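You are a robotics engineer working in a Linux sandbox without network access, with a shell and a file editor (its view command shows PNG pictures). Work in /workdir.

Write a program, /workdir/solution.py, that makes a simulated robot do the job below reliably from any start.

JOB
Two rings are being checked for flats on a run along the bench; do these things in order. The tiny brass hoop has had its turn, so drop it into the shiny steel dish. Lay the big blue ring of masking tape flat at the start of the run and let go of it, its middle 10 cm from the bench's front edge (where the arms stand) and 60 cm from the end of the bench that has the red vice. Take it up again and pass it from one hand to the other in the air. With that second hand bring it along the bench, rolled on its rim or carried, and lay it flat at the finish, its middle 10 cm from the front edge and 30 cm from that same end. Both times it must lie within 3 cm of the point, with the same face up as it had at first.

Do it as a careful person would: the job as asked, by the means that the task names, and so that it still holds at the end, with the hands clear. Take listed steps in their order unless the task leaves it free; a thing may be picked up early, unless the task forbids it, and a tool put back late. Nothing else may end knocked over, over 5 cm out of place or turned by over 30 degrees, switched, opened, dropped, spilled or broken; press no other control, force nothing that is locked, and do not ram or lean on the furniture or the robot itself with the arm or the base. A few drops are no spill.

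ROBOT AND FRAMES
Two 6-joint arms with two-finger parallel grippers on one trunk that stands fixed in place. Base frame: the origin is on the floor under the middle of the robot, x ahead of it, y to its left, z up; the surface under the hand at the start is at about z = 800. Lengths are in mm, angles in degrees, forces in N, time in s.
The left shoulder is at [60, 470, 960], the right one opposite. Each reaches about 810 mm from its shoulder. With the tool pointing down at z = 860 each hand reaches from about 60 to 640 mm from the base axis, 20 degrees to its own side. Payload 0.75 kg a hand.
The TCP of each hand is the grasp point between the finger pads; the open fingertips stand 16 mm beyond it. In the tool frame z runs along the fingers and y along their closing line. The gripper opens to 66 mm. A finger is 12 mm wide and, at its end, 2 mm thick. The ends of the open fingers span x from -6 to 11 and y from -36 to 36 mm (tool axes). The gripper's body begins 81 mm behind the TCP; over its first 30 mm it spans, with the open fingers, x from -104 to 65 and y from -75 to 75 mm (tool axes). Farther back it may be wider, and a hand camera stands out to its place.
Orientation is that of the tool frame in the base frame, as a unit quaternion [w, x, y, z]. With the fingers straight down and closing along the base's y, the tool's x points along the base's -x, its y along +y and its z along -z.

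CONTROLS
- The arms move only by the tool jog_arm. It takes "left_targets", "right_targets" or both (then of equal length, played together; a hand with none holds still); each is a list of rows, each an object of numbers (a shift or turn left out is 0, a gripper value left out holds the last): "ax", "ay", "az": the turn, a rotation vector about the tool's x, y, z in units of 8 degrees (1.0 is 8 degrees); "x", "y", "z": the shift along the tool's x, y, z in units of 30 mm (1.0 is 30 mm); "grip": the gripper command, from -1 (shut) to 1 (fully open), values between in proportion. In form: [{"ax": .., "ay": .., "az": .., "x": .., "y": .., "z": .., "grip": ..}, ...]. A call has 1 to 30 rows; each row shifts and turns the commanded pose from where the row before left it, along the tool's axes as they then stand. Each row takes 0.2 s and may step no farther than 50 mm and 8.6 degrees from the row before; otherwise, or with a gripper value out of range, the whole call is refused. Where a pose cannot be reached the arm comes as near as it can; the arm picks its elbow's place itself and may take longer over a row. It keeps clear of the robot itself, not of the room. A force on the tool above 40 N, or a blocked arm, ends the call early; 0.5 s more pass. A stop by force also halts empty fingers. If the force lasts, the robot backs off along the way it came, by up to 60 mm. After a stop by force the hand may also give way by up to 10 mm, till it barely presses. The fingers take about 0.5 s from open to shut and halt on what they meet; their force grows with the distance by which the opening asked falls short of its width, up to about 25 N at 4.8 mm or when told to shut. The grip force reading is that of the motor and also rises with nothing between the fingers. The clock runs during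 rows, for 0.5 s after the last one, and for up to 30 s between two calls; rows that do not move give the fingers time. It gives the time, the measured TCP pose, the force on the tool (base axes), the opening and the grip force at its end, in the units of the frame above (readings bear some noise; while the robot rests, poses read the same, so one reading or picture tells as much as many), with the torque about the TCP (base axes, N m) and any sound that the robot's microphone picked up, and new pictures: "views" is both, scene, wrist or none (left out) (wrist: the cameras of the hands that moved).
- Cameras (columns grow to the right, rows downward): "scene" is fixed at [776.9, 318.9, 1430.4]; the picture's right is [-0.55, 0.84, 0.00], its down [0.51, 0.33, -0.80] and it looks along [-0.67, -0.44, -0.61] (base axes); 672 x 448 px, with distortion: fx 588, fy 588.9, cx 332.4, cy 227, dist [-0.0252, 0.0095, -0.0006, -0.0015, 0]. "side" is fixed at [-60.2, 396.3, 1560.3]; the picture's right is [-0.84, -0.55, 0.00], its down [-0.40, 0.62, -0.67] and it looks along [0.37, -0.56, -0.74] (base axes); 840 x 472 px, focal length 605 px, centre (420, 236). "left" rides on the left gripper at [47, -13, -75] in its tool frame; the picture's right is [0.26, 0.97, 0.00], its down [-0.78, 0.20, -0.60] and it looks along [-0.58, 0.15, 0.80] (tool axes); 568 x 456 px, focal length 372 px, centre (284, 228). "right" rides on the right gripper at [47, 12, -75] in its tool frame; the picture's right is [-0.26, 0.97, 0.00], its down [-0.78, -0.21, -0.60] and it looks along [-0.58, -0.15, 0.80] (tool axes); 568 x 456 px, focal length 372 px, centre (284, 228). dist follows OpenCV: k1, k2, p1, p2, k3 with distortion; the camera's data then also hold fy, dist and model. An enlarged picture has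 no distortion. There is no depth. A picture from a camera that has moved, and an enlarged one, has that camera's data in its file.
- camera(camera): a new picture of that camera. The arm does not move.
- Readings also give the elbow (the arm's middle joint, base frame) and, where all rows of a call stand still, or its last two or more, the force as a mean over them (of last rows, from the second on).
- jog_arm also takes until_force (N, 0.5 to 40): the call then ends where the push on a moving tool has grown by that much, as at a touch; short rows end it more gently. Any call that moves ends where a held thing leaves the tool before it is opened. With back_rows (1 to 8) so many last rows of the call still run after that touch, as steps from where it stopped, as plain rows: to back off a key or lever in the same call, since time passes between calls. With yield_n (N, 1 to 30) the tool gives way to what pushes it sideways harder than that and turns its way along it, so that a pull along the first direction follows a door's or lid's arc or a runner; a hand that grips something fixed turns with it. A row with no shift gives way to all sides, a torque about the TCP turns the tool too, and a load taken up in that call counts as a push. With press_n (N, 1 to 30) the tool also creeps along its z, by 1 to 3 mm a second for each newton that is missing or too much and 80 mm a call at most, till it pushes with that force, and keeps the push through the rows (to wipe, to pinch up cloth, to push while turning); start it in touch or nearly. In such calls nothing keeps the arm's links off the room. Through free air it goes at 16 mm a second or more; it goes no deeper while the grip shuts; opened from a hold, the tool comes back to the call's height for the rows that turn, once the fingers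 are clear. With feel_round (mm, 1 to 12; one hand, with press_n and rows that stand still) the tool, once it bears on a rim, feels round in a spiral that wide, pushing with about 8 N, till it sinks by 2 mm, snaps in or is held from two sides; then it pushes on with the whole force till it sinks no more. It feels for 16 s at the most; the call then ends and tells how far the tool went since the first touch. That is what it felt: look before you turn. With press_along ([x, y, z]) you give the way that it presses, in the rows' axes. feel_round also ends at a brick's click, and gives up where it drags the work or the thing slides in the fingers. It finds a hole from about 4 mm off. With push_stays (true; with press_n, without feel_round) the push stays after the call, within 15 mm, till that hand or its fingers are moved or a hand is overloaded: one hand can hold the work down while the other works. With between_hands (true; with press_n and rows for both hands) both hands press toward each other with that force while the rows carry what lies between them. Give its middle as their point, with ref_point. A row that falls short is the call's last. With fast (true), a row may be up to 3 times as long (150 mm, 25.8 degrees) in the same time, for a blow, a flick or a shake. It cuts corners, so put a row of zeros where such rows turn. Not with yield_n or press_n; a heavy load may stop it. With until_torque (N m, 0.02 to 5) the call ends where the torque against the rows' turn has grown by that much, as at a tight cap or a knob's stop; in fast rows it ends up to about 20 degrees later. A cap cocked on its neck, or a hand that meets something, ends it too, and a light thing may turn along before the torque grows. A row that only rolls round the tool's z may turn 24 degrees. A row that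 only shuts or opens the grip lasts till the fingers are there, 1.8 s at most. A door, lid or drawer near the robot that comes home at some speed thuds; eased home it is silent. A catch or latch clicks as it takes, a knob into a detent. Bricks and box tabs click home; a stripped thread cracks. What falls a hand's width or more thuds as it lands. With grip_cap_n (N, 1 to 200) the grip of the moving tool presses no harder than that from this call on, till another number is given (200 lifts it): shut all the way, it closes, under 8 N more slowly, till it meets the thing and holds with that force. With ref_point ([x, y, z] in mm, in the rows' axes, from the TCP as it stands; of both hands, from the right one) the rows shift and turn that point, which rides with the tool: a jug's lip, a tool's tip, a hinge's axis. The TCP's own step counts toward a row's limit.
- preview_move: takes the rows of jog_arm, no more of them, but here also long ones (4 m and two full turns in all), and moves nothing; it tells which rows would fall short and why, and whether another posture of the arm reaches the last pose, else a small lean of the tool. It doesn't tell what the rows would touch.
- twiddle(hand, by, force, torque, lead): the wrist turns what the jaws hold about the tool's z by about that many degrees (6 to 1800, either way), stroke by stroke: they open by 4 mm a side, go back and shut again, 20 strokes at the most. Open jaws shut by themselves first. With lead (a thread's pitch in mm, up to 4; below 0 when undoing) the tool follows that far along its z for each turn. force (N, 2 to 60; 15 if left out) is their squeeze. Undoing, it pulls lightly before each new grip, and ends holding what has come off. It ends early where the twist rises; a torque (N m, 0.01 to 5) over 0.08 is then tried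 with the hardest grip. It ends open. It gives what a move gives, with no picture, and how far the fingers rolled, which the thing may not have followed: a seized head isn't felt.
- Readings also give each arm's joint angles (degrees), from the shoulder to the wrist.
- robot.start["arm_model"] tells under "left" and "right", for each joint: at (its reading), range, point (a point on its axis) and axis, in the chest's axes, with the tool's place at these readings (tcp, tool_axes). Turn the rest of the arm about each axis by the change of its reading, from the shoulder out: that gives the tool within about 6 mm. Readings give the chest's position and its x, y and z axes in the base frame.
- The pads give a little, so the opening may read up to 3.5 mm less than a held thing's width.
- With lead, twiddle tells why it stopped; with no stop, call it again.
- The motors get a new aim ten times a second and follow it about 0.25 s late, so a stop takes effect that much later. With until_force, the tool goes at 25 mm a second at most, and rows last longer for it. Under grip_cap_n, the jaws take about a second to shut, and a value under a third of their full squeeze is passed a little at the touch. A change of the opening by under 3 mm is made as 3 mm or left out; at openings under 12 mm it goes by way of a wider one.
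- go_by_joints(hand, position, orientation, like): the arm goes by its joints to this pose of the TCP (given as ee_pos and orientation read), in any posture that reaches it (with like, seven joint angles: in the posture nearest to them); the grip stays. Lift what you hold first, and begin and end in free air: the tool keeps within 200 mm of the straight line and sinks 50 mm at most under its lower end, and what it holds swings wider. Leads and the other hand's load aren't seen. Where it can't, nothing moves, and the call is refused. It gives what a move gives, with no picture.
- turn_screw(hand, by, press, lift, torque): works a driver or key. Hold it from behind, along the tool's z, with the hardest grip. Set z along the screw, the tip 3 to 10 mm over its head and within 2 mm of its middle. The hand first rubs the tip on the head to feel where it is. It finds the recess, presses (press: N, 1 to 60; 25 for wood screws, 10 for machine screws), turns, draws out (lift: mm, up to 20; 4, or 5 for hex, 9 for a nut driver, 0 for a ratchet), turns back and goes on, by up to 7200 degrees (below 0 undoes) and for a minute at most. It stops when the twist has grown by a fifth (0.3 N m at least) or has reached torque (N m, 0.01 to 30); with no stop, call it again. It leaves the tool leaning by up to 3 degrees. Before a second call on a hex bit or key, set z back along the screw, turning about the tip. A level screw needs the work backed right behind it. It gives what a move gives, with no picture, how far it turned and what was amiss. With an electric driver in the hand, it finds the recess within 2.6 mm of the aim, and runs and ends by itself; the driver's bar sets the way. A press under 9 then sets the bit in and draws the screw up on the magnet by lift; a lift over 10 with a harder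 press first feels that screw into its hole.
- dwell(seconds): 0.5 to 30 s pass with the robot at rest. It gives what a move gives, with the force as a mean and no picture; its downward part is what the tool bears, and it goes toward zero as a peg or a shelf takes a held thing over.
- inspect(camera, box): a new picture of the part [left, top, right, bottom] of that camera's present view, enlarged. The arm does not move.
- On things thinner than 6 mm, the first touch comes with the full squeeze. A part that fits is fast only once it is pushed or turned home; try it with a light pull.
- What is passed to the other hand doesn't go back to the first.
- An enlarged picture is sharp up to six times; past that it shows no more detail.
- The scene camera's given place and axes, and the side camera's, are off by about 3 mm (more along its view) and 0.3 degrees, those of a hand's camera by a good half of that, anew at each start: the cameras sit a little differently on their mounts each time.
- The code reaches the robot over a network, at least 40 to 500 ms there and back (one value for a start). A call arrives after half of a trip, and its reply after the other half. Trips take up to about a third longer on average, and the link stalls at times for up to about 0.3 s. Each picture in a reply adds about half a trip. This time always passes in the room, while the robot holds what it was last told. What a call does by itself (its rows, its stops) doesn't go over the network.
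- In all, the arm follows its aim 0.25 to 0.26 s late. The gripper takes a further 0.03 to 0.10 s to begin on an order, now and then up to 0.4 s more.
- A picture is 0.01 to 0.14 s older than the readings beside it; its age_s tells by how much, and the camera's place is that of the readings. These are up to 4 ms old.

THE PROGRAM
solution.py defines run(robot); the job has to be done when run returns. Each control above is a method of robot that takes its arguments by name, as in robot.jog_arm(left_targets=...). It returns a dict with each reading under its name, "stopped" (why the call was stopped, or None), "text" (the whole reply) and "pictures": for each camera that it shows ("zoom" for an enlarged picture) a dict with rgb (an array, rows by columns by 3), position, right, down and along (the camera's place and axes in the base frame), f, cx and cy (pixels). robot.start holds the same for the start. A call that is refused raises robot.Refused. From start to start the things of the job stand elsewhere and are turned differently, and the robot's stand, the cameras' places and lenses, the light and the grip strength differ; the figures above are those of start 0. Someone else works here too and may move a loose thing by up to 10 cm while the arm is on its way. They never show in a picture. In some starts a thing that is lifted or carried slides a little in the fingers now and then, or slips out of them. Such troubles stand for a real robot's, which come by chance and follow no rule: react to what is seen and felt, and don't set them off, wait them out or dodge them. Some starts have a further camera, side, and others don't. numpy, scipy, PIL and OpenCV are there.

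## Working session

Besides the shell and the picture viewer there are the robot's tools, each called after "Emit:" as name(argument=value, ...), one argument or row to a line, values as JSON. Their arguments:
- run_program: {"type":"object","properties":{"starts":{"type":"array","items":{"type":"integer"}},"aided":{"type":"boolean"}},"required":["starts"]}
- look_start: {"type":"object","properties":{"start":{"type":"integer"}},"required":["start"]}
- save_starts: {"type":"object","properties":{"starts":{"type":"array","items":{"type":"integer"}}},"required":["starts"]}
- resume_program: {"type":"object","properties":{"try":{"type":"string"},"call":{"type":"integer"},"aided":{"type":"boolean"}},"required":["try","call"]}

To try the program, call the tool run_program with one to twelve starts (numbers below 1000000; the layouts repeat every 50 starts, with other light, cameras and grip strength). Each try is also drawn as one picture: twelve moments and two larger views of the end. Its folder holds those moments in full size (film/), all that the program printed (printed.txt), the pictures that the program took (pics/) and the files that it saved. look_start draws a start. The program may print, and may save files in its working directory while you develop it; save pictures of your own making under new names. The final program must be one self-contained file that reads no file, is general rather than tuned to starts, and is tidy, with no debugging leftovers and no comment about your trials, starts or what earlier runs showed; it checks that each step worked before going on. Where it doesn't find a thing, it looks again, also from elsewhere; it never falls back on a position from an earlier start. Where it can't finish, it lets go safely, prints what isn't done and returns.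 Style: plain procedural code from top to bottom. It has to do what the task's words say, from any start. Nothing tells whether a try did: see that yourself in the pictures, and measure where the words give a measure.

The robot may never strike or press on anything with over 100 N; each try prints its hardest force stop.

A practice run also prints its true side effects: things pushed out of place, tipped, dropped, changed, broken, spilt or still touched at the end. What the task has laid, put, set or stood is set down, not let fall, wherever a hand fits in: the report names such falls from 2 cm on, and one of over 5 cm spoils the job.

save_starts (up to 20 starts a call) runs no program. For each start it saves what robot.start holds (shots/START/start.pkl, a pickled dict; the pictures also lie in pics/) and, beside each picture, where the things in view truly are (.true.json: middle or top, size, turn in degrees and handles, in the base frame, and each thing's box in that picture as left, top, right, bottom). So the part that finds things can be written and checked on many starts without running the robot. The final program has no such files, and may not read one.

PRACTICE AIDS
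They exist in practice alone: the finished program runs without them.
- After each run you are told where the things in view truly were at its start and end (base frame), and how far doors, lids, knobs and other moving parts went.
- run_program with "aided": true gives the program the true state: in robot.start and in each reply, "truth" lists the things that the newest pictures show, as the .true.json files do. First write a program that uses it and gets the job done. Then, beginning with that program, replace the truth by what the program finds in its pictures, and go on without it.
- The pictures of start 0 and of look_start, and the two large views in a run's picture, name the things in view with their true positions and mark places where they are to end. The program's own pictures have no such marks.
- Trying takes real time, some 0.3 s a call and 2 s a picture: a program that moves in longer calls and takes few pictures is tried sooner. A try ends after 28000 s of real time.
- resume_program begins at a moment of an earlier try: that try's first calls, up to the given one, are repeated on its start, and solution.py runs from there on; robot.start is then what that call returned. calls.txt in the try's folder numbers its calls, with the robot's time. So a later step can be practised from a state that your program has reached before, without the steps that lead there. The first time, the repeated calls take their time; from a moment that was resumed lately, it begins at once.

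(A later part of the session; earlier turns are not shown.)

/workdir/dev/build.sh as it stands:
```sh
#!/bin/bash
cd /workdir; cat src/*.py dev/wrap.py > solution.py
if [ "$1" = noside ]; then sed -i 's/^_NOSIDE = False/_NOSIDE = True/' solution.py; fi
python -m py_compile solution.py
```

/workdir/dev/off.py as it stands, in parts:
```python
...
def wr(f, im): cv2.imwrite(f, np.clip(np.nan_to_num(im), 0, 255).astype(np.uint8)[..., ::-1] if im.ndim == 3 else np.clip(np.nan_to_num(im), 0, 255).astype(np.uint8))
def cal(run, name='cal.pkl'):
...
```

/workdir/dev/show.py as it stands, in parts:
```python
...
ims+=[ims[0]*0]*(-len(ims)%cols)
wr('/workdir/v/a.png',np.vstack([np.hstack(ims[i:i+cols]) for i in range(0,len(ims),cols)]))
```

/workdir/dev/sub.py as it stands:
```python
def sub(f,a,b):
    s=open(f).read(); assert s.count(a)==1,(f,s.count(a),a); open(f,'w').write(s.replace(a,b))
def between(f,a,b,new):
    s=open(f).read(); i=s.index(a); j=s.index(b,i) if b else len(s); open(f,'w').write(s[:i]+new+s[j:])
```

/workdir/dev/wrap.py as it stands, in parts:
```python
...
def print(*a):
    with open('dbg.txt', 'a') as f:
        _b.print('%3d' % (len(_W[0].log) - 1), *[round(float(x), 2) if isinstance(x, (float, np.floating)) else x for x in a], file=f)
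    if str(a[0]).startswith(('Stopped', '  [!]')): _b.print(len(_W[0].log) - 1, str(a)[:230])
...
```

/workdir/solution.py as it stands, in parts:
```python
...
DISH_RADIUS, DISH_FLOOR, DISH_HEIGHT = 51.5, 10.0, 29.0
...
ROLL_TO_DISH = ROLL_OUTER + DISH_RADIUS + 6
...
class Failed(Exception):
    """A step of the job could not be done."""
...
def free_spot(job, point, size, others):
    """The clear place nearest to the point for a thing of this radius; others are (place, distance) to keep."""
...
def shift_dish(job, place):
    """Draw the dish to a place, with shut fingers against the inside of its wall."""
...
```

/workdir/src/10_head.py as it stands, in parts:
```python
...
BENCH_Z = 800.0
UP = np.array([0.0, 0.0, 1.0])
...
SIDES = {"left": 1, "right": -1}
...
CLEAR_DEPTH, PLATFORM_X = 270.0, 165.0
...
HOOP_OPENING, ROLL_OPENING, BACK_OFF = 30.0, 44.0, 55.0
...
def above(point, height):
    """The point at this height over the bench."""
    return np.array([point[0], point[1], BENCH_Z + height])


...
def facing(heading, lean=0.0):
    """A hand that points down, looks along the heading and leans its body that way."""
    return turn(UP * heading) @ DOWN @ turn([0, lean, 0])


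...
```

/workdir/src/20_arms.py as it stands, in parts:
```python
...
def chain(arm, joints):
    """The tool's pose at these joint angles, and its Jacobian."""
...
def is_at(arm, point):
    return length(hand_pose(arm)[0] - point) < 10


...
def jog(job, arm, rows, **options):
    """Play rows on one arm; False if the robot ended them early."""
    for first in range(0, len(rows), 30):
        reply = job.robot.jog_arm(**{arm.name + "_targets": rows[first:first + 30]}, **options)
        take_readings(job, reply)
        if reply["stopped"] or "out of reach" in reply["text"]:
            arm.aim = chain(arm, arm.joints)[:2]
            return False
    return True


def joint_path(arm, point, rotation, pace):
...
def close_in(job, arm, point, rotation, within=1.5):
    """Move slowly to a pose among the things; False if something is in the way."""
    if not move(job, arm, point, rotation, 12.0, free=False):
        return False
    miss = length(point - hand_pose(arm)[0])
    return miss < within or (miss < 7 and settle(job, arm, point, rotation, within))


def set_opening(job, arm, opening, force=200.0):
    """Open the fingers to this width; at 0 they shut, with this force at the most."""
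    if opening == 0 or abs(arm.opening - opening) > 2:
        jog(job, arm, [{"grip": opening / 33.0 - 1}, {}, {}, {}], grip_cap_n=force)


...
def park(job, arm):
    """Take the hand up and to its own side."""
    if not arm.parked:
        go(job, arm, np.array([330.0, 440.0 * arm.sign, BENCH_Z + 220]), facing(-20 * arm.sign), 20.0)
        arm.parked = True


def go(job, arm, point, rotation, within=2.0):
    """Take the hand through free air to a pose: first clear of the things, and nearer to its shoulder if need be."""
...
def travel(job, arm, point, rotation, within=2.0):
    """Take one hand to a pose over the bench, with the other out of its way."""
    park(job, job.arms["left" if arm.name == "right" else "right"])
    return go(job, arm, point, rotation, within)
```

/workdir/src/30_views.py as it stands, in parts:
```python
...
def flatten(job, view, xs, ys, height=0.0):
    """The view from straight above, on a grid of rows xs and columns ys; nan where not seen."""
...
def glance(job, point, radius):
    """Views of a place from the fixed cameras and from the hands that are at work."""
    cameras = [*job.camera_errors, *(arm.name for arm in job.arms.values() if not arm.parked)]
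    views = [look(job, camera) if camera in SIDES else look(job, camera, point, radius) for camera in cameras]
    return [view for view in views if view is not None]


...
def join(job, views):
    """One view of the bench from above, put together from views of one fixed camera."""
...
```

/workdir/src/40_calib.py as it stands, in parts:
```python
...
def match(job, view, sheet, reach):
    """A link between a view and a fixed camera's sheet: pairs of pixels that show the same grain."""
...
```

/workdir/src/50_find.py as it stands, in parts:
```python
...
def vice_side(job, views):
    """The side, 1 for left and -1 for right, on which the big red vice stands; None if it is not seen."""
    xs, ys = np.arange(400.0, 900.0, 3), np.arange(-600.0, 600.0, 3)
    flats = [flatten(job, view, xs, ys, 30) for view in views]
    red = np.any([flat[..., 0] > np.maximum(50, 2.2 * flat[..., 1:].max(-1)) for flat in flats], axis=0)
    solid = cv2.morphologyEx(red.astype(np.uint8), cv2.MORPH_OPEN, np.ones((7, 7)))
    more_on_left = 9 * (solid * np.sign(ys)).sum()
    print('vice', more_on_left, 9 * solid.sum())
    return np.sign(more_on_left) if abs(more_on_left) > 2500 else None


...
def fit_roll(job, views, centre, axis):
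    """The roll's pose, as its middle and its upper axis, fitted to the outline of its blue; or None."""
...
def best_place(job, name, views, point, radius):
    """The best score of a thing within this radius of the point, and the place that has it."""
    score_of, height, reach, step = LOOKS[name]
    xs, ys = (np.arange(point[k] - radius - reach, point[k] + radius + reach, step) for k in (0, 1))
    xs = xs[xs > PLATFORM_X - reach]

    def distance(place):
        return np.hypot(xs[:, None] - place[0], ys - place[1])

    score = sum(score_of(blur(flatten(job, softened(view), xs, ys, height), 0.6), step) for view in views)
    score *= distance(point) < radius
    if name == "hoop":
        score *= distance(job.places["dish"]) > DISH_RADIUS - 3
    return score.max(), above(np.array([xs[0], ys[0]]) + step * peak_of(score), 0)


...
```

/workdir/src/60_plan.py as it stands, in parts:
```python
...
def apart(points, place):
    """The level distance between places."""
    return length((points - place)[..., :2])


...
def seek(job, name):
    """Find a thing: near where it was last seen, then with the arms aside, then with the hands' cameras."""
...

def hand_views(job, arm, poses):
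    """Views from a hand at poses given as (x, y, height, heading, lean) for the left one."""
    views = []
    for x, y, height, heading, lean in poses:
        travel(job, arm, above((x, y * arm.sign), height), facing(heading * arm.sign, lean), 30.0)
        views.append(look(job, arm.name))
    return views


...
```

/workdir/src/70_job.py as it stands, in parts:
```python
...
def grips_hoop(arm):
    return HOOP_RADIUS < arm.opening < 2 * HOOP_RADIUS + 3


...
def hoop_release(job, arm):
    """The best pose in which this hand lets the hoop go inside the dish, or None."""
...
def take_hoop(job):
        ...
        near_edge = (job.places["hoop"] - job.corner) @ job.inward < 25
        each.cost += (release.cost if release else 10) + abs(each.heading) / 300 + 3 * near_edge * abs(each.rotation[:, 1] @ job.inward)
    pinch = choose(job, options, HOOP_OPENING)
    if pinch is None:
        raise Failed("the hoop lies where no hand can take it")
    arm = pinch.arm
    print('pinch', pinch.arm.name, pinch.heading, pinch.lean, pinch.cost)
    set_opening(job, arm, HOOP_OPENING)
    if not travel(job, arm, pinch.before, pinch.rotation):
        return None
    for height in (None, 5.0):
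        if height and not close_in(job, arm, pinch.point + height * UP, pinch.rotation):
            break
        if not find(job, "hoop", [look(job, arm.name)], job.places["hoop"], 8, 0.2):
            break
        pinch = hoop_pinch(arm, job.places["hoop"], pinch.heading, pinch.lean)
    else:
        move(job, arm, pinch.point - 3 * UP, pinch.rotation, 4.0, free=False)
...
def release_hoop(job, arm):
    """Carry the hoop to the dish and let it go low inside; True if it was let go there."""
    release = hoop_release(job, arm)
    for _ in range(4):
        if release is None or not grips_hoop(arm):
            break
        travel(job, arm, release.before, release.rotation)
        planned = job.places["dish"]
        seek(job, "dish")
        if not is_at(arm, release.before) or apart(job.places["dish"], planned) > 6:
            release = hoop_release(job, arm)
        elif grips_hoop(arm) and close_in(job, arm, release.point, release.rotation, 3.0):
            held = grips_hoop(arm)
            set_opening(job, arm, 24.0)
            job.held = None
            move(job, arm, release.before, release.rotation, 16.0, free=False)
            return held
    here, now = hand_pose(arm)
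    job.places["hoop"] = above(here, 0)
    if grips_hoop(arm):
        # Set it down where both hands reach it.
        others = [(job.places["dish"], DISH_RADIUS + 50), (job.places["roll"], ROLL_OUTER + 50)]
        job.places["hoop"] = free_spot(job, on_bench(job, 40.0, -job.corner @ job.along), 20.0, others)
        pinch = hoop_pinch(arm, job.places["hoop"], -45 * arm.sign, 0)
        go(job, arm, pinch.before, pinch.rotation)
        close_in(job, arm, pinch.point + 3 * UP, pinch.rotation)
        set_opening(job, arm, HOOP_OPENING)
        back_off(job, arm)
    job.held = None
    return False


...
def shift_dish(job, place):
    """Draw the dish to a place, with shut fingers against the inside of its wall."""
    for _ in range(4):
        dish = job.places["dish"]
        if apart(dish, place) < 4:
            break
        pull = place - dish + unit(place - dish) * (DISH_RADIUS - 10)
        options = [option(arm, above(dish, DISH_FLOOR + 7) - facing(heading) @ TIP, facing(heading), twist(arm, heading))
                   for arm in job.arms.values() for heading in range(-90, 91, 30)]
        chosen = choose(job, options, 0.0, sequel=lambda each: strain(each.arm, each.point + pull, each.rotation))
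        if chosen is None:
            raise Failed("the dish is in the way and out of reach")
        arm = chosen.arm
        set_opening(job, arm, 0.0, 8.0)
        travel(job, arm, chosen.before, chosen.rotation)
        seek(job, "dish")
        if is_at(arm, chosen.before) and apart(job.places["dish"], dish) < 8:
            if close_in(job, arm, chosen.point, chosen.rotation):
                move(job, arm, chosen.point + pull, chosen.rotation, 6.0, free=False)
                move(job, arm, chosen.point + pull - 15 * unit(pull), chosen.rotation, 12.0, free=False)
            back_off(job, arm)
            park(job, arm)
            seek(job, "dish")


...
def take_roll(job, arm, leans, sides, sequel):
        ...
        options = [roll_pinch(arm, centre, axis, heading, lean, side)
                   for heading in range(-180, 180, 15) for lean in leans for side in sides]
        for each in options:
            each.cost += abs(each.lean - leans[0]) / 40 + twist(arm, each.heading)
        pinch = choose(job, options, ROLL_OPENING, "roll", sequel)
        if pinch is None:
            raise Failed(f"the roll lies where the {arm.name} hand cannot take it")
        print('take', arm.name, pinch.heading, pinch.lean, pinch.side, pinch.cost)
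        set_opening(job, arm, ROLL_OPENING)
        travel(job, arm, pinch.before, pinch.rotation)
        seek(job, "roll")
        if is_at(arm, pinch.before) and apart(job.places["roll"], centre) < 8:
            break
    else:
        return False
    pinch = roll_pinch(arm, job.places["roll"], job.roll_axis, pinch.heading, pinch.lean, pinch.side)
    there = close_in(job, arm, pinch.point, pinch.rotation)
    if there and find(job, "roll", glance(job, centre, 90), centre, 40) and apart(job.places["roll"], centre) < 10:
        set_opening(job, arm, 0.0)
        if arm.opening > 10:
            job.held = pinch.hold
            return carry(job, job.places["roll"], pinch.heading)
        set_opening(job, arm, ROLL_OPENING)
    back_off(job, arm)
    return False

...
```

```bash
cd /workdir && python - <<'E'
exec(open('dev/sub.py').read())
sub('src/20_arms.py','''        if reply["stopped"] or "out of reach" in reply["text"]:
            arm.aim = chain(arm, arm.joints)[:2]
            return False
''','''        if reply["stopped"] or "out of reach" in reply["text"]:
            # A stop sets the commands of both arms to their measured poses.
            for each in job.arms.values() if reply["stopped"] else [arm]:
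                each.aim = chain(each, each.joints)[:2]
            return False
''')
sub('src/20_arms.py','''    """Take the hand up and to its own side."""
    if not arm.parked:
        go(job, arm, np.array([330.0, 440.0 * arm.sign, BENCH_Z + 220]), facing(-20 * arm.sign), 20.0)
''','''    """Take the hand high up on its own side, out of the way of the other arm and of the cameras."""
    if not arm.parked:
        go(job, arm, above((250.0, 440.0 * arm.sign), 400.0), facing(-20 * arm.sign, -30), 20.0)
''')
sub('src/50_find.py','''    score *= distance(point) < radius
''','''    depth = (xs[:, None] - job.corner[0]) * job.inward[0] + (ys - job.corner[1]) * job.inward[1]
    score *= (distance(point) < radius) & (depth < CLEAR_DEPTH + 100)
''')
sub('src/60_plan.py','''def hand_views(job, arm, poses):''','''def come_to(job, chosen, name):
    """Bring a hand to where its way in to a thing begins; False if the thing is no longer where it was."""
    planned = job.places[name]
    travel(job, chosen.arm, chosen.before, chosen.rotation)
    seek(job, name)
    if apart(job.places[name], planned) > 7:
        return False
    return is_at(chosen.arm, chosen.before) or travel(job, chosen.arm, chosen.before, chosen.rotation)


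def hand_views(job, arm, poses):''')
sub('src/70_job.py','''    release = hoop_release(job, arm)
    for _ in range(4):
        if release is None or not grips_hoop(arm):
            break
        travel(job, arm, release.before, release.rotation)
        planned = job.places["dish"]
        seek(job, "dish")
        if not is_at(arm, release.before) or apart(job.places["dish"], planned) > 6:
            release = hoop_release(job, arm)
        elif grips_hoop(arm) and close_in(job, arm, release.point, release.rotation, 3.0):
''','''    for _ in range(4):
        release = hoop_release(job, arm)
        if release is None or not grips_hoop(arm):
            break
        if come_to(job, release, "dish") and grips_hoop(arm) and close_in(job, arm, release.point, release.rotation, 3.0):
''')
sub('src/70_job.py','''        go(job, arm, pinch.before, pinch.rotation)
        close_in(job, arm, pinch.point + 3''','''        travel(job, arm, pinch.before, pinch.rotation)
        close_in(job, arm, pinch.point + 3''')
sub('src/70_job.py','''        set_opening(job, arm, 0.0, 8.0)
        travel(job, arm, chosen.before, chosen.rotation)
        seek(job, "dish")
        if is_at(arm, chosen.before) and apart(job.places["dish"], dish) < 8:
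            if close_in''','''        if come_to(job, chosen, "dish"):
            set_opening(job, arm, 0.0, 8.0)
            if close_in''')
sub('src/70_job.py','''        set_opening(job, arm, ROLL_OPENING)
        travel(job, arm, pinch.before, pinch.rotation)
        seek(job, "roll")
        if is_at(arm, pinch.before) and apart(job.places["roll"], centre) < 8:
            break
    else:
        return False
''','''        if come_to(job, pinch, "roll"):
            break
    else:
        return False
    set_opening(job, arm, ROLL_OPENING)
''')
E
cat > dev/handonly.py <<'E'
exec(open('/workdir/dev/off.py').read())
import re
for run in sys.argv[1:]:
    job,V,T=cal('/workdir/runs/'+run)
    L=open('/workdir/runs/'+run+'/dbg.txt').read().split('\n')
    c=[l for l in L if 'corner' in l][0]; num=re.findall(r'-?\d+\.?\d*',c); job.corner=np.array(num[1:4],float); job.inward=np.array([1.,0,0]); job.places={'dish':np.array([0,0,0.])}
    out=[]
    for l in L:
        m=re.match(r'\s*(\d+) find (roll|dish) ([\d.]+) \[(.*)\]',l)
        if not m: continue
        i=int(m[1]); p=np.array(m[4].split(),float)
        v=[v for v in V if v.call==i and v.camera in SIDES]
        if v and float(m[3])>0.3:
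            s,q=best_place(job,m[2],v,p,40)
            f=fit_roll(job,v,above(q,12.5),UP) if m[2]=='roll' else None
            out.append('%d %s %.2f/%s%s'%(i,m[2],s,m[3],'' if m[2]=='dish' else ' fit' if f else ' NOFIT'))
    print(run,'; '.join(out))
E
python dev/handonly.py 011_start11 011_start12 011_start13 011_start15 011_start16
```

```text
011_start11 36 dish 0.00/4.04; 36 roll 0.00/11.38 NOFIT; 52 dish 0.08/0.45; 59 dish 0.63/1.07; 65 roll 0.51/3.7 fit; 69 roll 0.60/4.49 fit; 73 roll 0.50/3.64 fit; 76 roll 0.49/2.22 fit; 82 dish 0.00/0.7; 87 dish 0.00/0.7; 95 roll 0.47/3.55 fit; 99 roll 2.11/5.9 fit; 103 roll 0.85/3.59 fit; 137 dish 0.00/0.71; 148 dish 0.00/0.69; 157 roll 0.44/5.1 fit; 162 dish 0.71/1.24
011_start12 33 dish 0.00/2.79; 33 roll 0.00/13.4 NOFIT; 50 dish 0.12/0.54; 58 dish 0.70/1.22; 64 roll 0.60/3.28 fit; 70 roll 0.49/1.74 fit; 77 dish 0.00/0.73; 82 dish 0.00/0.71; 91 roll 0.61/3.72 fit; 97 roll 2.10/4.4 fit; 100 roll 0.94/2.35 fit; 129 dish 0.00/0.62; 134 dish 0.00/0.72; 143 roll 0.45/5.41 fit; 147 dish 0.68/1.19
011_start13 33 dish 0.00/3.6; 33 roll 0.00/9.01 NOFIT; 53 dish 0.03/0.51; 60 dish 0.75/1.15; 64 roll 0.67/4.98 fit; 69 roll 0.50/3.5 fit; 75 dish 0.00/0.74; 80 dish 0.00/0.71; 91 roll 0.59/4.88 fit; 94 roll 2.27/5.6 fit; 98 roll 1.05/3.34 fit; 128 dish 0.00/0.76; 140 dish 0.00/0.75; 148 roll 0.49/5.17 fit; 153 dish 0.79/1.3
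011_start15 31 dish 0.00/2.68; 31 roll 0.00/9.6 NOFIT; 56 dish 0.02/0.49; 63 dish 0.71/1.17; 68 roll 1.51/5.24 fit; 74 roll 0.93/2.18 fit; 80 dish 0.00/0.62; 85 dish 0.01/0.7; 93 roll 1.29/3.89 fit; 97 roll 2.22/7.08 fit; 105 roll 0.97/4.71 fit; 137 dish 0.00/0.6; 149 dish 0.00/0.65; 160 roll 0.42/2.57 fit; 166 dish 0.72/1.23
011_start16 33 dish 0.00/3.19; 33 roll 0.00/16.87 NOFIT; 47 dish 0.00/0.67; 51 dish 0.65/1.17; 54 dish 0.56/1.05; 58 dish 0.75/1.33; 75 dish 0.07/0.55; 83 dish 0.67/1.18; 91 roll 0.40/5.38 fit; 94 roll 0.46/4.56 fit; 101 dish 0.00/0.66; 106 dish 0.00/0.64; 114 roll 0.43/5.33 fit; 117 roll 1.79/5.22 fit; 120 roll 0.79/2.91 fit; 151 dish 0.00/0.72; 164 dish 0.00/0.59; 174 roll 0.42/5.27 fit; 178 dish 0.67/1.17
```

```bash
cd /workdir && python - <<'E'
exec(open('dev/sub.py').read())
sub('src/70_job.py','glance(job, centre, 90), centre, 40) and','glance(job, centre, 90), centre, 40, 0.15) and')
E
dev/build.sh noside
```

```text
(no output)
```

Emit:
run_program(
  starts=[10,3,5,18],
  aided=true,
)

```text
start 10: the program ran to its end; ended at 359 s after 163 calls; force stops 0; side effects: none; picture: runs/012_start10/film.png
truly, at the start (base frame, mm): mast hoop middle [314.0, -57.0, 801.0], turned 81.0 degrees; parts dish top [488.0, -35.0, 810.0], turned 16.0 degrees; masking tape middle [450.0, -190.0, 812.0], turned -90.0 degrees; bench front strip top [370.0, -500.0, 800.0], turned -90.0 degrees; steel parts dish middle [488.0, -35.0, 815.0], turned 16.0 degrees; vice knob middle [546.0, 290.0, 830.0], turned to 0.0 degrees (shut 0.0, open 2160.0); vice jaw middle [613.0, 290.0, 844.0], slid to 0.0 (shut 0.0, open 18.0); marker cap middle [605.0, -274.0, 807.0], turned 156.0 degrees; glue tube cap middle [586.0, -329.0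, 810.0], turned -141.0 degrees; pin vice middle [571.0, -359.0, 810.0], turned -22.0 degrees; steel rule middle [611.0, -280.0, 803.0], turned 151.0 degrees; pencil middle [675.0, -50.0, 804.0], turned -86.0 degrees; glue tube middle [598.0, -344.0, 807.0], turned -141.0 degrees
truly, at the end (base frame, mm): mast hoop middle [483.0, -39.0, 811.0], turned 125.0 degrees; parts dish top [488.0, -35.0, 810.0], turned 16.0 degrees; masking tape middle [342.0, 146.0, 812.0], turned -108.0 degrees; bench front strip top [370.0, -500.0, 800.0], turned -90.0 degrees
truly, parts that move: vice knob turns from 0 (shut) to 2160 (open) degrees: 0 at the start, 0 to 0 on the way, 0 at the end; vice jaw slides from 0 (shut) to 18 (open) mm: 0 at the start, 0 to 0 on the way, 0 at the end; sanding disc turns from 0 (shut) to 360 (open) degrees: 0 at the start, 0 to 0 on the way, 0 at the end; sander switch turns from -12 (shut) to 12 (open) degrees: -12 at the start, -12 to -12 on the way, -12 at the end
cpu 21 s

start 3: the program ran to its end; ended at 305 s after 156 calls; force stops 0; side effects: none; picture: runs/012_start3/film.png
truly, at the start (base frame, mm): mast hoop middle [299.0, 48.0, 801.0], turned -103.0 degrees; parts dish top [533.0, 69.0, 810.0], turned 63.0 degrees; masking tape middle [496.0, -212.0, 812.0], turned -86.0 degrees; bench front strip top [420.0, -500.0, 800.0], turned -90.0 degrees; steel parts dish middle [533.0, 69.0, 815.0], turned 63.0 degrees; marker cap middle [655.0, -274.0, 807.0], turned 156.0 degrees; pin vice middle [621.0, -359.0, 810.0], turned -22.0 degrees; glue tube cap middle [636.0, -329.0, 810.0], turned -141.0 degrees; steel rule middle [661.0, -280.0, 803.0], turned 151.0 degrees; vice knob middle [596.0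, 290.0, 830.0], turned to 0.0 degrees (shut 0.0, open 2160.0); glue tube middle [648.0, -344.0, 807.0], turned -141.0 degrees; flat marker middle [707.0, -297.0, 807.0], turned 156.0 degrees; lime strip middle [706.0, -318.0, 804.0], turned 151.0 degrees; paper scrap middle [695.0, -352.0, 804.0], its own corners [[670.0, -340.0, 803.0], [674.0, -387.0, 803.0], [734.0, -362.0, 804.0], [714.0, -331.0, 806.0]], 100% lying open; black bottle cap middle [689.0, -375.0, 807.0], turned -90.0 degrees; vice jaw middle [663.0, 290.0, 844.0], slid to 0.0 (shut 0.0, open 18.0)
truly, at the end (base frame, mm): mast hoop middle [528.0, 73.0, 811.0], turned -142.0 degrees; parts dish top [533.0, 69.0, 810.0], turned 63.0 degrees; masking tape middle [392.0, 148.0, 812.0], turned -97.0 degrees; bench front strip top [420.0, -500.0, 800.0], turned -90.0 degrees
truly, parts that move: vice knob turns from 0 (shut) to 2160 (open) degrees: 0 at the start, 0 to 0 on the way, 0 at the end; vice jaw slides from 0 (shut) to 18 (open) mm: 0 at the start, 0 to 0 on the way, 0 at the end; sanding disc turns from 0 (shut) to 360 (open) degrees: 0 at the start, 0 to 0 on the way, 0 at the end; sander switch turns from -12 (shut) to 12 (open) degrees: -12 at the start, -12 to -12 on the way, -12 at the end
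cpu 21 s

start 5: the program ran to its end; ended at 305 s after 142 calls; force stops 0; side effects: none; picture: runs/012_start5/film.png
truly, at the start (base frame, mm): mast hoop middle [212.0, -6.0, 801.0], turned 80.0 degrees; parts dish top [415.0, 8.0, 810.0], turned -57.0 degrees; masking tape middle [393.0, -159.0, 812.0], turned 86.0 degrees; bench front strip top [320.0, -500.0, 800.0], turned -90.0 degrees; steel parts dish middle [415.0, 8.0, 815.0], turned -57.0 degrees; vice knob middle [496.0, 290.0, 830.0], turned to 0.0 degrees (shut 0.0, open 2160.0); vice jaw middle [563.0, 290.0, 844.0], slid to 0.0 (shut 0.0, open 18.0); marker cap middle [555.0, -274.0, 807.0], turned 156.0 degrees; steel rule middle [561.0, -280.0, 803.0], turned 151.0 degrees; glue tube cap middle [536.0, -329.0, 810.0], turned -141.0 degrees; pin vice middle [521.0, -359.0, 810.0], turned -22.0 degrees; pencil middle [625.0, -50.0, 804.0], turned -86.0 degrees; glue tube middle [548.0, -344.0, 807.0], turned -141.0 degrees; flat marker middle [607.0, -297.0, 807.0], turned 156.0 degrees; lime strip middle [606.0, -318.0, 804.0], turned 151.0 degrees; paper scrap middle [595.0, -352.0, 804.0], its own corners [[570.0, -340.0, 803.0], [574.0, -387.0, 803.0], [634.0, -362.0, 804.0], [614.0, -331.0, 806.0]], 100% lying open
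truly, at the end (base frame, mm): mast hoop middle [412.0, 15.0, 811.0], turned 26.0 degrees; parts dish top [415.0, 8.0, 810.0], turned -57.0 degrees; masking tape middle [293.0, 146.0, 812.0], turned 51.0 degrees; bench front strip top [320.0, -500.0, 800.0], turned -90.0 degrees
truly, parts that move: vice knob turns from 0 (shut) to 2160 (open) degrees: 0 at the start, 0 to 0 on the way, 0 at the end; vice jaw slides from 0 (shut) to 18 (open) mm: 0 at the start, 0 to 0 on the way, 0 at the end; sanding disc turns from 0 (shut) to 360 (open) degrees: 0 at the start, 0 to 0 on the way, 0 at the end; sander switch turns from -12 (shut) to 12 (open) degrees: -12 at the start, -12 to -12 on the way, -12 at the end
cpu 20 s

start 18: the program ran to its end; ended at 290 s after 159 calls; force stops 0; side effects: none; picture: runs/012_start18/film.png
truly, at the start (base frame, mm): mast hoop middle [337.0, -177.0, 801.0], turned -176.0 degrees; parts dish top [419.0, -46.0, 810.0], turned -17.0 degrees; masking tape middle [435.0, -277.0, 812.0], turned 171.0 degrees; bench front strip top [370.0, -500.0, 800.0], turned -90.0 degrees; steel parts dish middle [419.0, -46.0, 815.0], turned -17.0 degrees; pin vice middle [571.0, -359.0, 810.0], turned -22.0 degrees; glue tube cap middle [586.0, -329.0, 810.0], turned -141.0 degrees; glue tube middle [598.0, -344.0, 807.0], turned -141.0 degrees; marker cap middle [605.0, -273.0, 807.0], turned 156.0 degrees; steel rule middle [611.0, -280.0, 803.0], turned 151.0 degrees; black bottle cap middle [639.0, -375.0, 807.0], turned -90.0 degrees; nail file middle [632.0, -401.0, 805.0], turned -12.0 degrees; paper scrap middle [645.0, -352.0, 804.0], its own corners [[620.0, -340.0, 803.0], [624.0, -387.0, 803.0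], [684.0, -362.0, 804.0], [665.0, -331.0, 806.0]], 100% lying open; lime strip middle [656.0, -318.0, 804.0], turned 151.0 degrees; flat marker middle [657.0, -297.0, 807.0], turned 156.0 degrees; fighting top middle [631.0, -453.0, 805.0], turned -86.0 degrees
truly, at the end (base frame, mm): mast hoop middle [419.0, -45.0, 811.0], turned -122.0 degrees; parts dish top [419.0, -46.0, 810.0], turned -16.0 degrees; masking tape middle [342.0, 147.0, 812.0], turned 159.0 degrees; bench front strip top [370.0, -500.0, 800.0], turned -90.0 degrees
truly, parts that move: vice knob turns from 0 (shut) to 2160 (open) degrees: 0 at the start, 0 to 0 on the way, 0 at the end; vice jaw slides from 0 (shut) to 18 (open) mm: 0 at the start, 0 to 0 on the way, 0 at the end; sanding disc turns from 0 (shut) to 360 (open) degrees: 0 at the start, 0 to 0 on the way, 0 at the end
cpu 22 s
```

View /workdir/runs/012_start10/film.png

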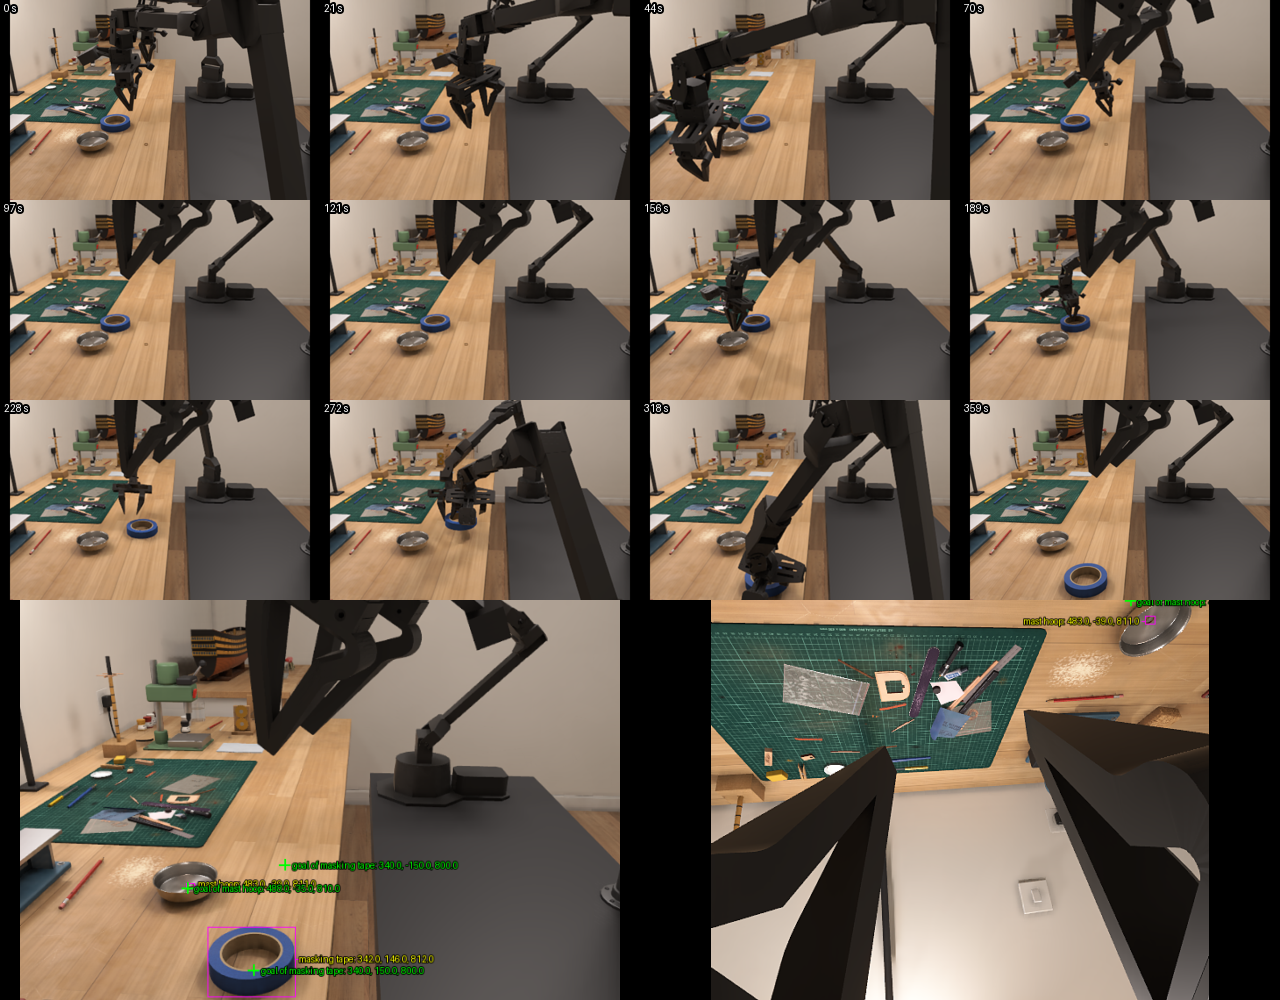

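```bash
cd /workdir; cut -c1-170 runs/012_start10/dbg.txt
```

```text
 27 vice 4698.0 9000
 31 corner [241.6 447.4 800. ] [-0. -1.  0.] [array([-0.7, -0.2, -0.1,  4.3, -3.2,  1.2, -8.6,  4.8,  1. ,  0.1, -0.2, -0.1]), array([ 0.8,  0.2,  0.2, -3.4, -0.4, -4.3, 
 31 find dish 3.68 [488.4 -36.2 800. ]
 31 find roll 13.21 [ 450.1 -191.4  800. ]
 31 find hoop 1.87 [314.2 -58.9 800. ]
 31 Done: finding the bench and the things.
 31 pinch right 0 0 1.23
 39 find hoop 0.59 [313.5 -58.1 800. ]
 43 find hoop 0.54 [313.8 -58.5 800. ]
 44 touch [ 0.4  0.2 -0.8]
 45 opening 12.0
 52 find dish 0.64 [489.6 -36.9 800. ]
 59 find dish 1.22 [488.3 -36.3 800. ]
 59 find hoop in dish 0.52 [483.  -40.9 800. ]
 59 Done: dropping the hoop into the dish.
 59 take right 30 0 1 0.0
 62 find roll 5.36 [ 450.6 -191.7  800. ]
 70 find roll 4.48 [ 450.6 -191.6  800. ]
 75 held 17.6 (array([ 0.1, -0.7,  0.9]), array([-0.5, -0.1, -0. ]))
 77 find dish 0.59 [489.1 -36.6 800. ]
 77 lay [ 340.9 -152.7  800. ] 29.91 0.0
 77 way [ 449.7 -191.7  855.8] [ 340.9 -152.7  800. ] 8
 80 held 17.6 (array([0. , 0.6, 0.1]), array([ 0.2, -0.2,  0. ]))
 82 find dish 0.58 [489.7 -37.2 800. ]
 87 held 17.6 (array([ 0.1, -0.3, -0.2]), array([-0.1,  0.1, -0. ]))
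 88 down [ 0.2 -0.8 -0.2]
 92 find roll 5.26 [ 341.1 -152.8  800. ]
 92 lies 0.74 [0. 0. 1.]
 92 Done: laying the roll at the start.
 92 take right -90 35.0 -1 0.36
 96 find roll 6.94 [ 341.  -153.2  800. ]
101 find roll 5.24 [ 341.1 -153.3  800. ]
105 held 19.0 (array([-1.4,  0.8,  1.1]), array([-1. ,  5. , -0.7]))
105 meet [ 340.9 -132.7  800. ] 90 0.3
105 way [ 341.8 -154.7  855.4] [ 340.9 -132.7  800. ] 8
108 held 18.8 (array([ 0.6,  0.1, -0.3]), array([-0. ,  0.1, -0. ]))
114 held 18.8 (array([ 0.5, -0.3, -0. ]), array([ 0.3, -0. ,  0.2]))
123 held 18.8 (array([-0.1,  0.2, -0. ]), array([-0. ,  0.2, -0. ]))
130 taker 18.8 18.8
136 held 18.2 (array([-2.1, -0.4,  6.9]), array([ 0.4, -0.1,  0.3]))
136 Done: passing the roll from hand to hand.
138 find dish 0.64 [487.9 -36.4 800. ]
138 lay [341.3 147.3 800. ] 75.33 0.1
138 way [ 342.3 -135.   858.2] [341.3 147.3 800. ] 8
141 held 18.2 (array([-1.5,  1.5,  2.7]), array([-0.4, -0.6, -0.3]))
143 find dish 0.42 [488.9 -36.3 800. ]
147 held 18.2 (array([-1.1,  0.3,  1.2]), array([ 0.1, -2.3,  0.1]))
148 down [ 2.1 -4.   0.9]
152 find roll 0.82 [343.8 145.6 800. ]
152 lies 4.22 [0. 0. 1.]
152 Done: laying the roll at the finish.
159 find dish 1.28 [488.6 -36.8 800. ]
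159 find hoop in dish 0.41 [483.  -40.8 800. ]
162 find roll 4.96 [342.6 144.7 800. ]
162 lies 2.71 [0. 0. 1.]
162 Done: the last check.
```

```bash
cd /workdir && for r in runs/0{07,08,09,10,11,12}_*; do echo -n "$(basename $r): vice $(grep ' vice ' $r/dbg.txt | awk '{printf "%d ",$3}') | first $(grep -A3 ' corner ' $r/dbg.txt | grep find | awk '{printf "%s ",$4}')| hoop $(grep 'find hoop [0-9]' $r/dbg.txt | tail -n +2 | head -6 | awk '{printf "%s ",$4}')| in dish $(grep 'hoop in dish' $r/dbg.txt | head -5 | awk '{printf "%s ",$6}')"; echo; done; grep -h -B3 -A12 'left the tool' runs/011_start16/dbg.txt | cut -c1-150 | head -40; ls runs/011_start16
```

```text
007_start0: vice  | first | hoop | in dish 
008_start14: vice 7551  | first 3.92 13.86 1.83 | hoop 0.53 0.0 0.52 0.51 0.56 0.49 | in dish 0.0 0.0 0.0 0.0 0.0 
008_start17: vice 4563  | first 3.1 19.76 2.84 | hoop 0.65 0.0 0.97 0.59 0.56 | in dish 0.98 0.98 
008_start18: vice 14832  | first 3.47 13.72 1.7 | hoop 0.53 0.52 | in dish 0.54 0.33 
008_start19: vice 7218  | first 2.75 18.46 2.43 | hoop 0.54 0.0 0.43 0.51 0.56 0.79 | in dish 0.0 0.0 0.0 0.0 0.0 
008_start3: vice 3537  | first 3.12 12.13 2.17 | hoop 0.62 0.61 | in dish 0.92 0.98 
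008_start8: vice 3456  | first 1.66 20.97 1.91 | hoop 0.49 0.5 | in dish 0.7 0.82 
009_start1: vice 2142 3780  | first 3.95 17.79 3.1 | hoop 0.63 0.63 | in dish 0.79 0.77 
009_start14: vice 8064  | first 3.79 13.63 1.83 | hoop 0.51 0.55 | in dish 1.0 0.97 
009_start19: vice 7470  | first 2.86 18.93 2.6 | hoop 0.55 0.57 | in dish 0.87 0.75 
009_start2: vice 9792  | first 4.19 15.58 2.01 | hoop 0.61 0.0 1.04 0.57 0.55 | in dish 0.84 0.91 
009_start4: vice 7038  | first 4.06 15.51 2.95 | hoop 0.63 0.62 | in dish 1.01 0.91 
009_start5: vice 6912  | first 4.27 19.62 2.0 | hoop 0.62 0.0 0.78 0.63 0.63 | in dish 0.89 0.84 
010_start16: vice 9234  | first 3.18 16.99 2.03 | hoop 0.58 0.54 | in dish 0.6 0.65 
010_start4: vice 7551  | first 3.48 12.97 2.4 | hoop 0.64 0.0 0.97 0.63 0.62 | in dish 0.88 0.88 
010_start6: vice 9981  | first 3.1 10.89 1.7 | hoop 0.59 0.54 | in dish 0.68 0.7 
010_start67: vice 4113  | first 2.62 13.82 2.6 | hoop 0.59 0.51 | in dish 0.38 0.6 
010_start7: vice 9369  | first 2.6 20.8 2.36 | hoop 0.65 0.0 0.63 0.61 0.61 | in dish 0.69 0.71 
010_start9: vice 8037  | first 3.4 14.49 2.81 | hoop 0.52 0.0 0.6 0.54 0.54 | in dish 0.64 0.62 
011_start10: vice 4932  | first 3.05 9.96 1.79 | hoop 0.57 0.52 0.0 0.61 0.61 0.61 | in dish 0.0 0.0 0.0 0.0 0.0 
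011_start11: vice 1656 3069  | first 4.04 11.38 1.88 | hoop 0.59 0.5 | in dish 0.65 0.5 
011_start12: vice 7695  | first 2.79 13.4 2.31 | hoop 0.41 0.5 | in dish 0.74 0.82 
011_start13: vice 3240  | first 3.6 9.01 1.61 | hoop 0.61 0.54 | in dish 0.57 0.34 
011_start15: vice 4473  | first 2.68 9.6 2.01 | hoop 0.0 0.43 0.43 0.44 | in dish 0.48 0.52 
011_start16: vice 8928  | first 3.19 16.87 2.01 | hoop 0.53 0.54 0.45 0.55 0.54 | in dish 0.0 0.0 0.0 0.64 0.66 
012_start10: vice 4698  | first 3.68 13.21 1.87 | hoop 0.59 0.54 | in dish 0.52 0.41 
012_start18: vice 12357  | first 3.33 8.85 1.69 | hoop 0.55 0.53 | in dish 0.35 0.31 
012_start3: vice 3915  | first 2.69 13.35 2.46 | hoop 0.62 0.0 0.79 0.63 0.6 | in dish 0.62 0.64 
012_start5: vice 5976  | first 3.44 16.0 1.91 | hoop 0.61 0.63 | in dish 0.61 0.68 
 41 find hoop 0.54 [ 361.3 -137.5  800. ]
 42 touch [ 0.4  0.4 -1.1]
 43 opening 12.0
 45   [!] stopped in row 6 (right hand): the held thing left the tool; the commanded pose is now the measured one ['stopped in row 6 (right hand): the
 47 find dish 0.67 [415.6  75.3 800. ]
 51 find dish 1.17 [417.2  75.7 800. ]
 51 find hoop in dish 0.0 [390.3  53.5 800. ]
 54 find dish 1.05 [416.9  75.  800. ]
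 54 find hoop in dish 0.0 [390.   56.1 800. ]
 58 find dish 1.33 [416.5  74.8 800. ]
 58 find hoop in dish 0.0 [359.   17.3 800. ]
 60 find hoop 0.45 [ 354.  -141.2  800. ]
 60 pinch right 0 0 2.04
 66 find hoop 0.55 [ 351.8 -141.1  800. ]
 69 find hoop 0.54 [ 351.9 -141.5  800. ]
 70 touch [ 0.8  0.7 -1. ]
cal.pkl
calls.txt
dbg.txt
film
film.png
log.pkl
pics
printed.txt
solution.pygrep: runs/007_start0/dbg.txt: No such file or directory
grep: runs/007_start0/dbg.txt: No such file or directory
grep: runs/007_start0/dbg.txt: No such file or directory
grep: runs/007_start0/dbg.txt: No such file or directory
```

```bash
cd /workdir && cat > dev/vice.py <<'E'
exec(open('/workdir/dev/off.py').read())
import re
xs, ys = np.arange(400.0, 900.0, 3), np.arange(-600.0, 600.0, 3)
ims=[]
for run in sys.argv[1:]:
    job,V,T=cal(run)
    calls=[int(l.split()[0]) for l in open(run+'/dbg.txt') if ' vice ' in l]
    out=[]
    for c in calls:
        views=[v for v in V if v.call<=c]
        flats = [flatten(job, view, xs, ys, 30) for view in views]
        red = np.any([flat[..., 0] > np.maximum(50, 2.2 * flat[..., 1:].max(-1)) for flat in flats], axis=0)
        solid = cv2.morphologyEx(red.astype(np.uint8), cv2.MORPH_OPEN, np.ones((7, 7)))
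        n,lab,st,ce=cv2.connectedComponentsWithStats(solid)
        out.append([(int(9*st[k,4]),int(400+3*ce[k,1]),int(-600+3*ce[k,0])) for k in np.argsort(-st[:,4]) if k][:4])
    print(os.path.basename(run),*out)
    if len(ims)<4:
        im=np.nanmedian(np.array(flats),0); im[solid>0]=im[solid>0]*0.5+[127,0,127]; ims.append(im)
wr('/workdir/v/a.png',np.vstack([np.hstack(ims[:2]),np.hstack(ims[2:4])]).repeat(1,0))
E
python dev/vice.py runs/011_start11 runs/009_start1 runs/011_start13 runs/012_start10 runs/012_start3 runs/008_start8 runs/010_start67 runs/011_start15 runs/008_start17 runs/012_start5 runs/010_start6 2>&1 | grep -v -i warn
```

```text
  im=np.nanmedian(np.array(flats),0); im[solid>0]=im[solid>0]*0.5+[127,0,127]; ims.append(im)
011_start11 [(1503, 664, 298), (702, 645, 231), (549, 887, -101)] [(2475, 671, 300), (702, 645, 231), (549, 887, -101), (441, 688, 270)]
009_start1 [(2304, 631, 301), (1188, 617, -32), (1026, 570, 248)] [(3465, 629, 304), (1503, 570, 256), (1188, 617, -32)]
011_start13 [(1962, 621, 291), (1278, 596, 226), (441, 562, 258), (441, 619, -45)]
012_start10 [(5418, 622, 293), (1503, 858, -100), (1431, 603, 224), (648, 623, -21)]
012_start3 [(3726, 673, 298), (504, 613, 262), (315, 892, -99)]
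008_start8 [(3384, 582, 304), (2592, 548, 249), (1080, 797, -103), (1008, 581, -51)]
010_start67 [(2637, 575, 299), (1701, 580, -20), (1476, 554, 229), (882, 659, 304)]
011_start15 [(3258, 579, 304), (1575, 574, -15), (1089, 556, 225), (756, 517, 244)]
008_start17 [(2583, 559, 235), (2421, 582, 294), (441, 793, -102)]
012_start5 [(4788, 583, 318), (1692, 555, 229), (504, 577, -19)]
010_start6 [(5112, 593, 307), (4194, 546, 244), (1188, 659, 299), (1143, 584, -34)]
```

View /workdir/v/a.png

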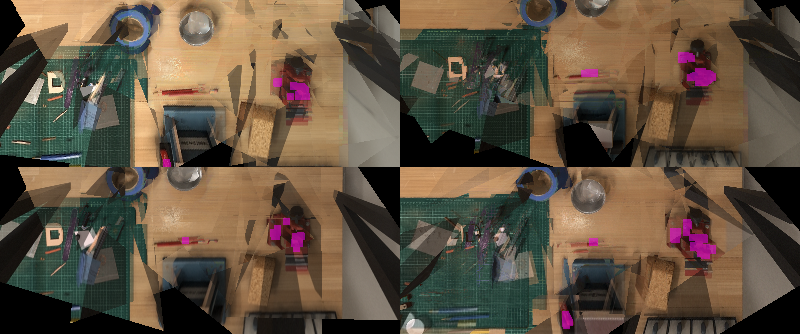

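```bash
cd /workdir && python - <<'E'
exec(open('dev/sub.py').read())
sub('src/50_find.py','''    more_on_left = 9 * (solid * np.sign(ys)).sum()
    print('vice', more_on_left, 9 * solid.sum())
    return np.sign(more_on_left) if abs(more_on_left) > 2500 else None
''','''    more_on_left = 9 * (solid * np.sign(ys) * (np.abs(ys) > 170)).sum()
    print('vice', more_on_left, 9 * solid.sum())
    return np.sign(more_on_left) if abs(more_on_left) > 1200 else None
''')
E
cat > dev/inject.py <<'E'

# ---- injected troubles, by the start's scene camera
_drop, _release, _bring, _hand_over = drop_hoop, hoop_release, bring_roll, hand_over
_mode = [None]; _n = [0]
def hoop_release(job, arm):
    if _mode[0] == 'ferry' and job.held and _n[0] == 0:
        _n[0] = 1; print('INJECT ferry'); return None
    return _release(job, arm)
def drop_hoop(job):
    x = job.first_views['scene'].origin
    _mode[0] = 'ferry' if x[1] > 200 and x[0] > 700 else 'dish' if x[0] < 0 else 'fail'
    _drop(job)
    if _mode[0] == 'dish':
        print('INJECT dish')
        shift_dish(job, free_spot(job, job.start + 45 * job.inward + 20 * job.along * -1, DISH_RADIUS, [(job.places['roll'], ROLL_TO_DISH + 5)]))
        print('INJECT dish now', job.places['dish'])
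def hand_over(job):
    if _mode[0] == 'fail':
        print('INJECT fail'); raise Failed('of a test')
    return _hand_over(job)
E
dev/build.sh; cat dev/inject.py >> solution.py
```

```text
(no output)
```

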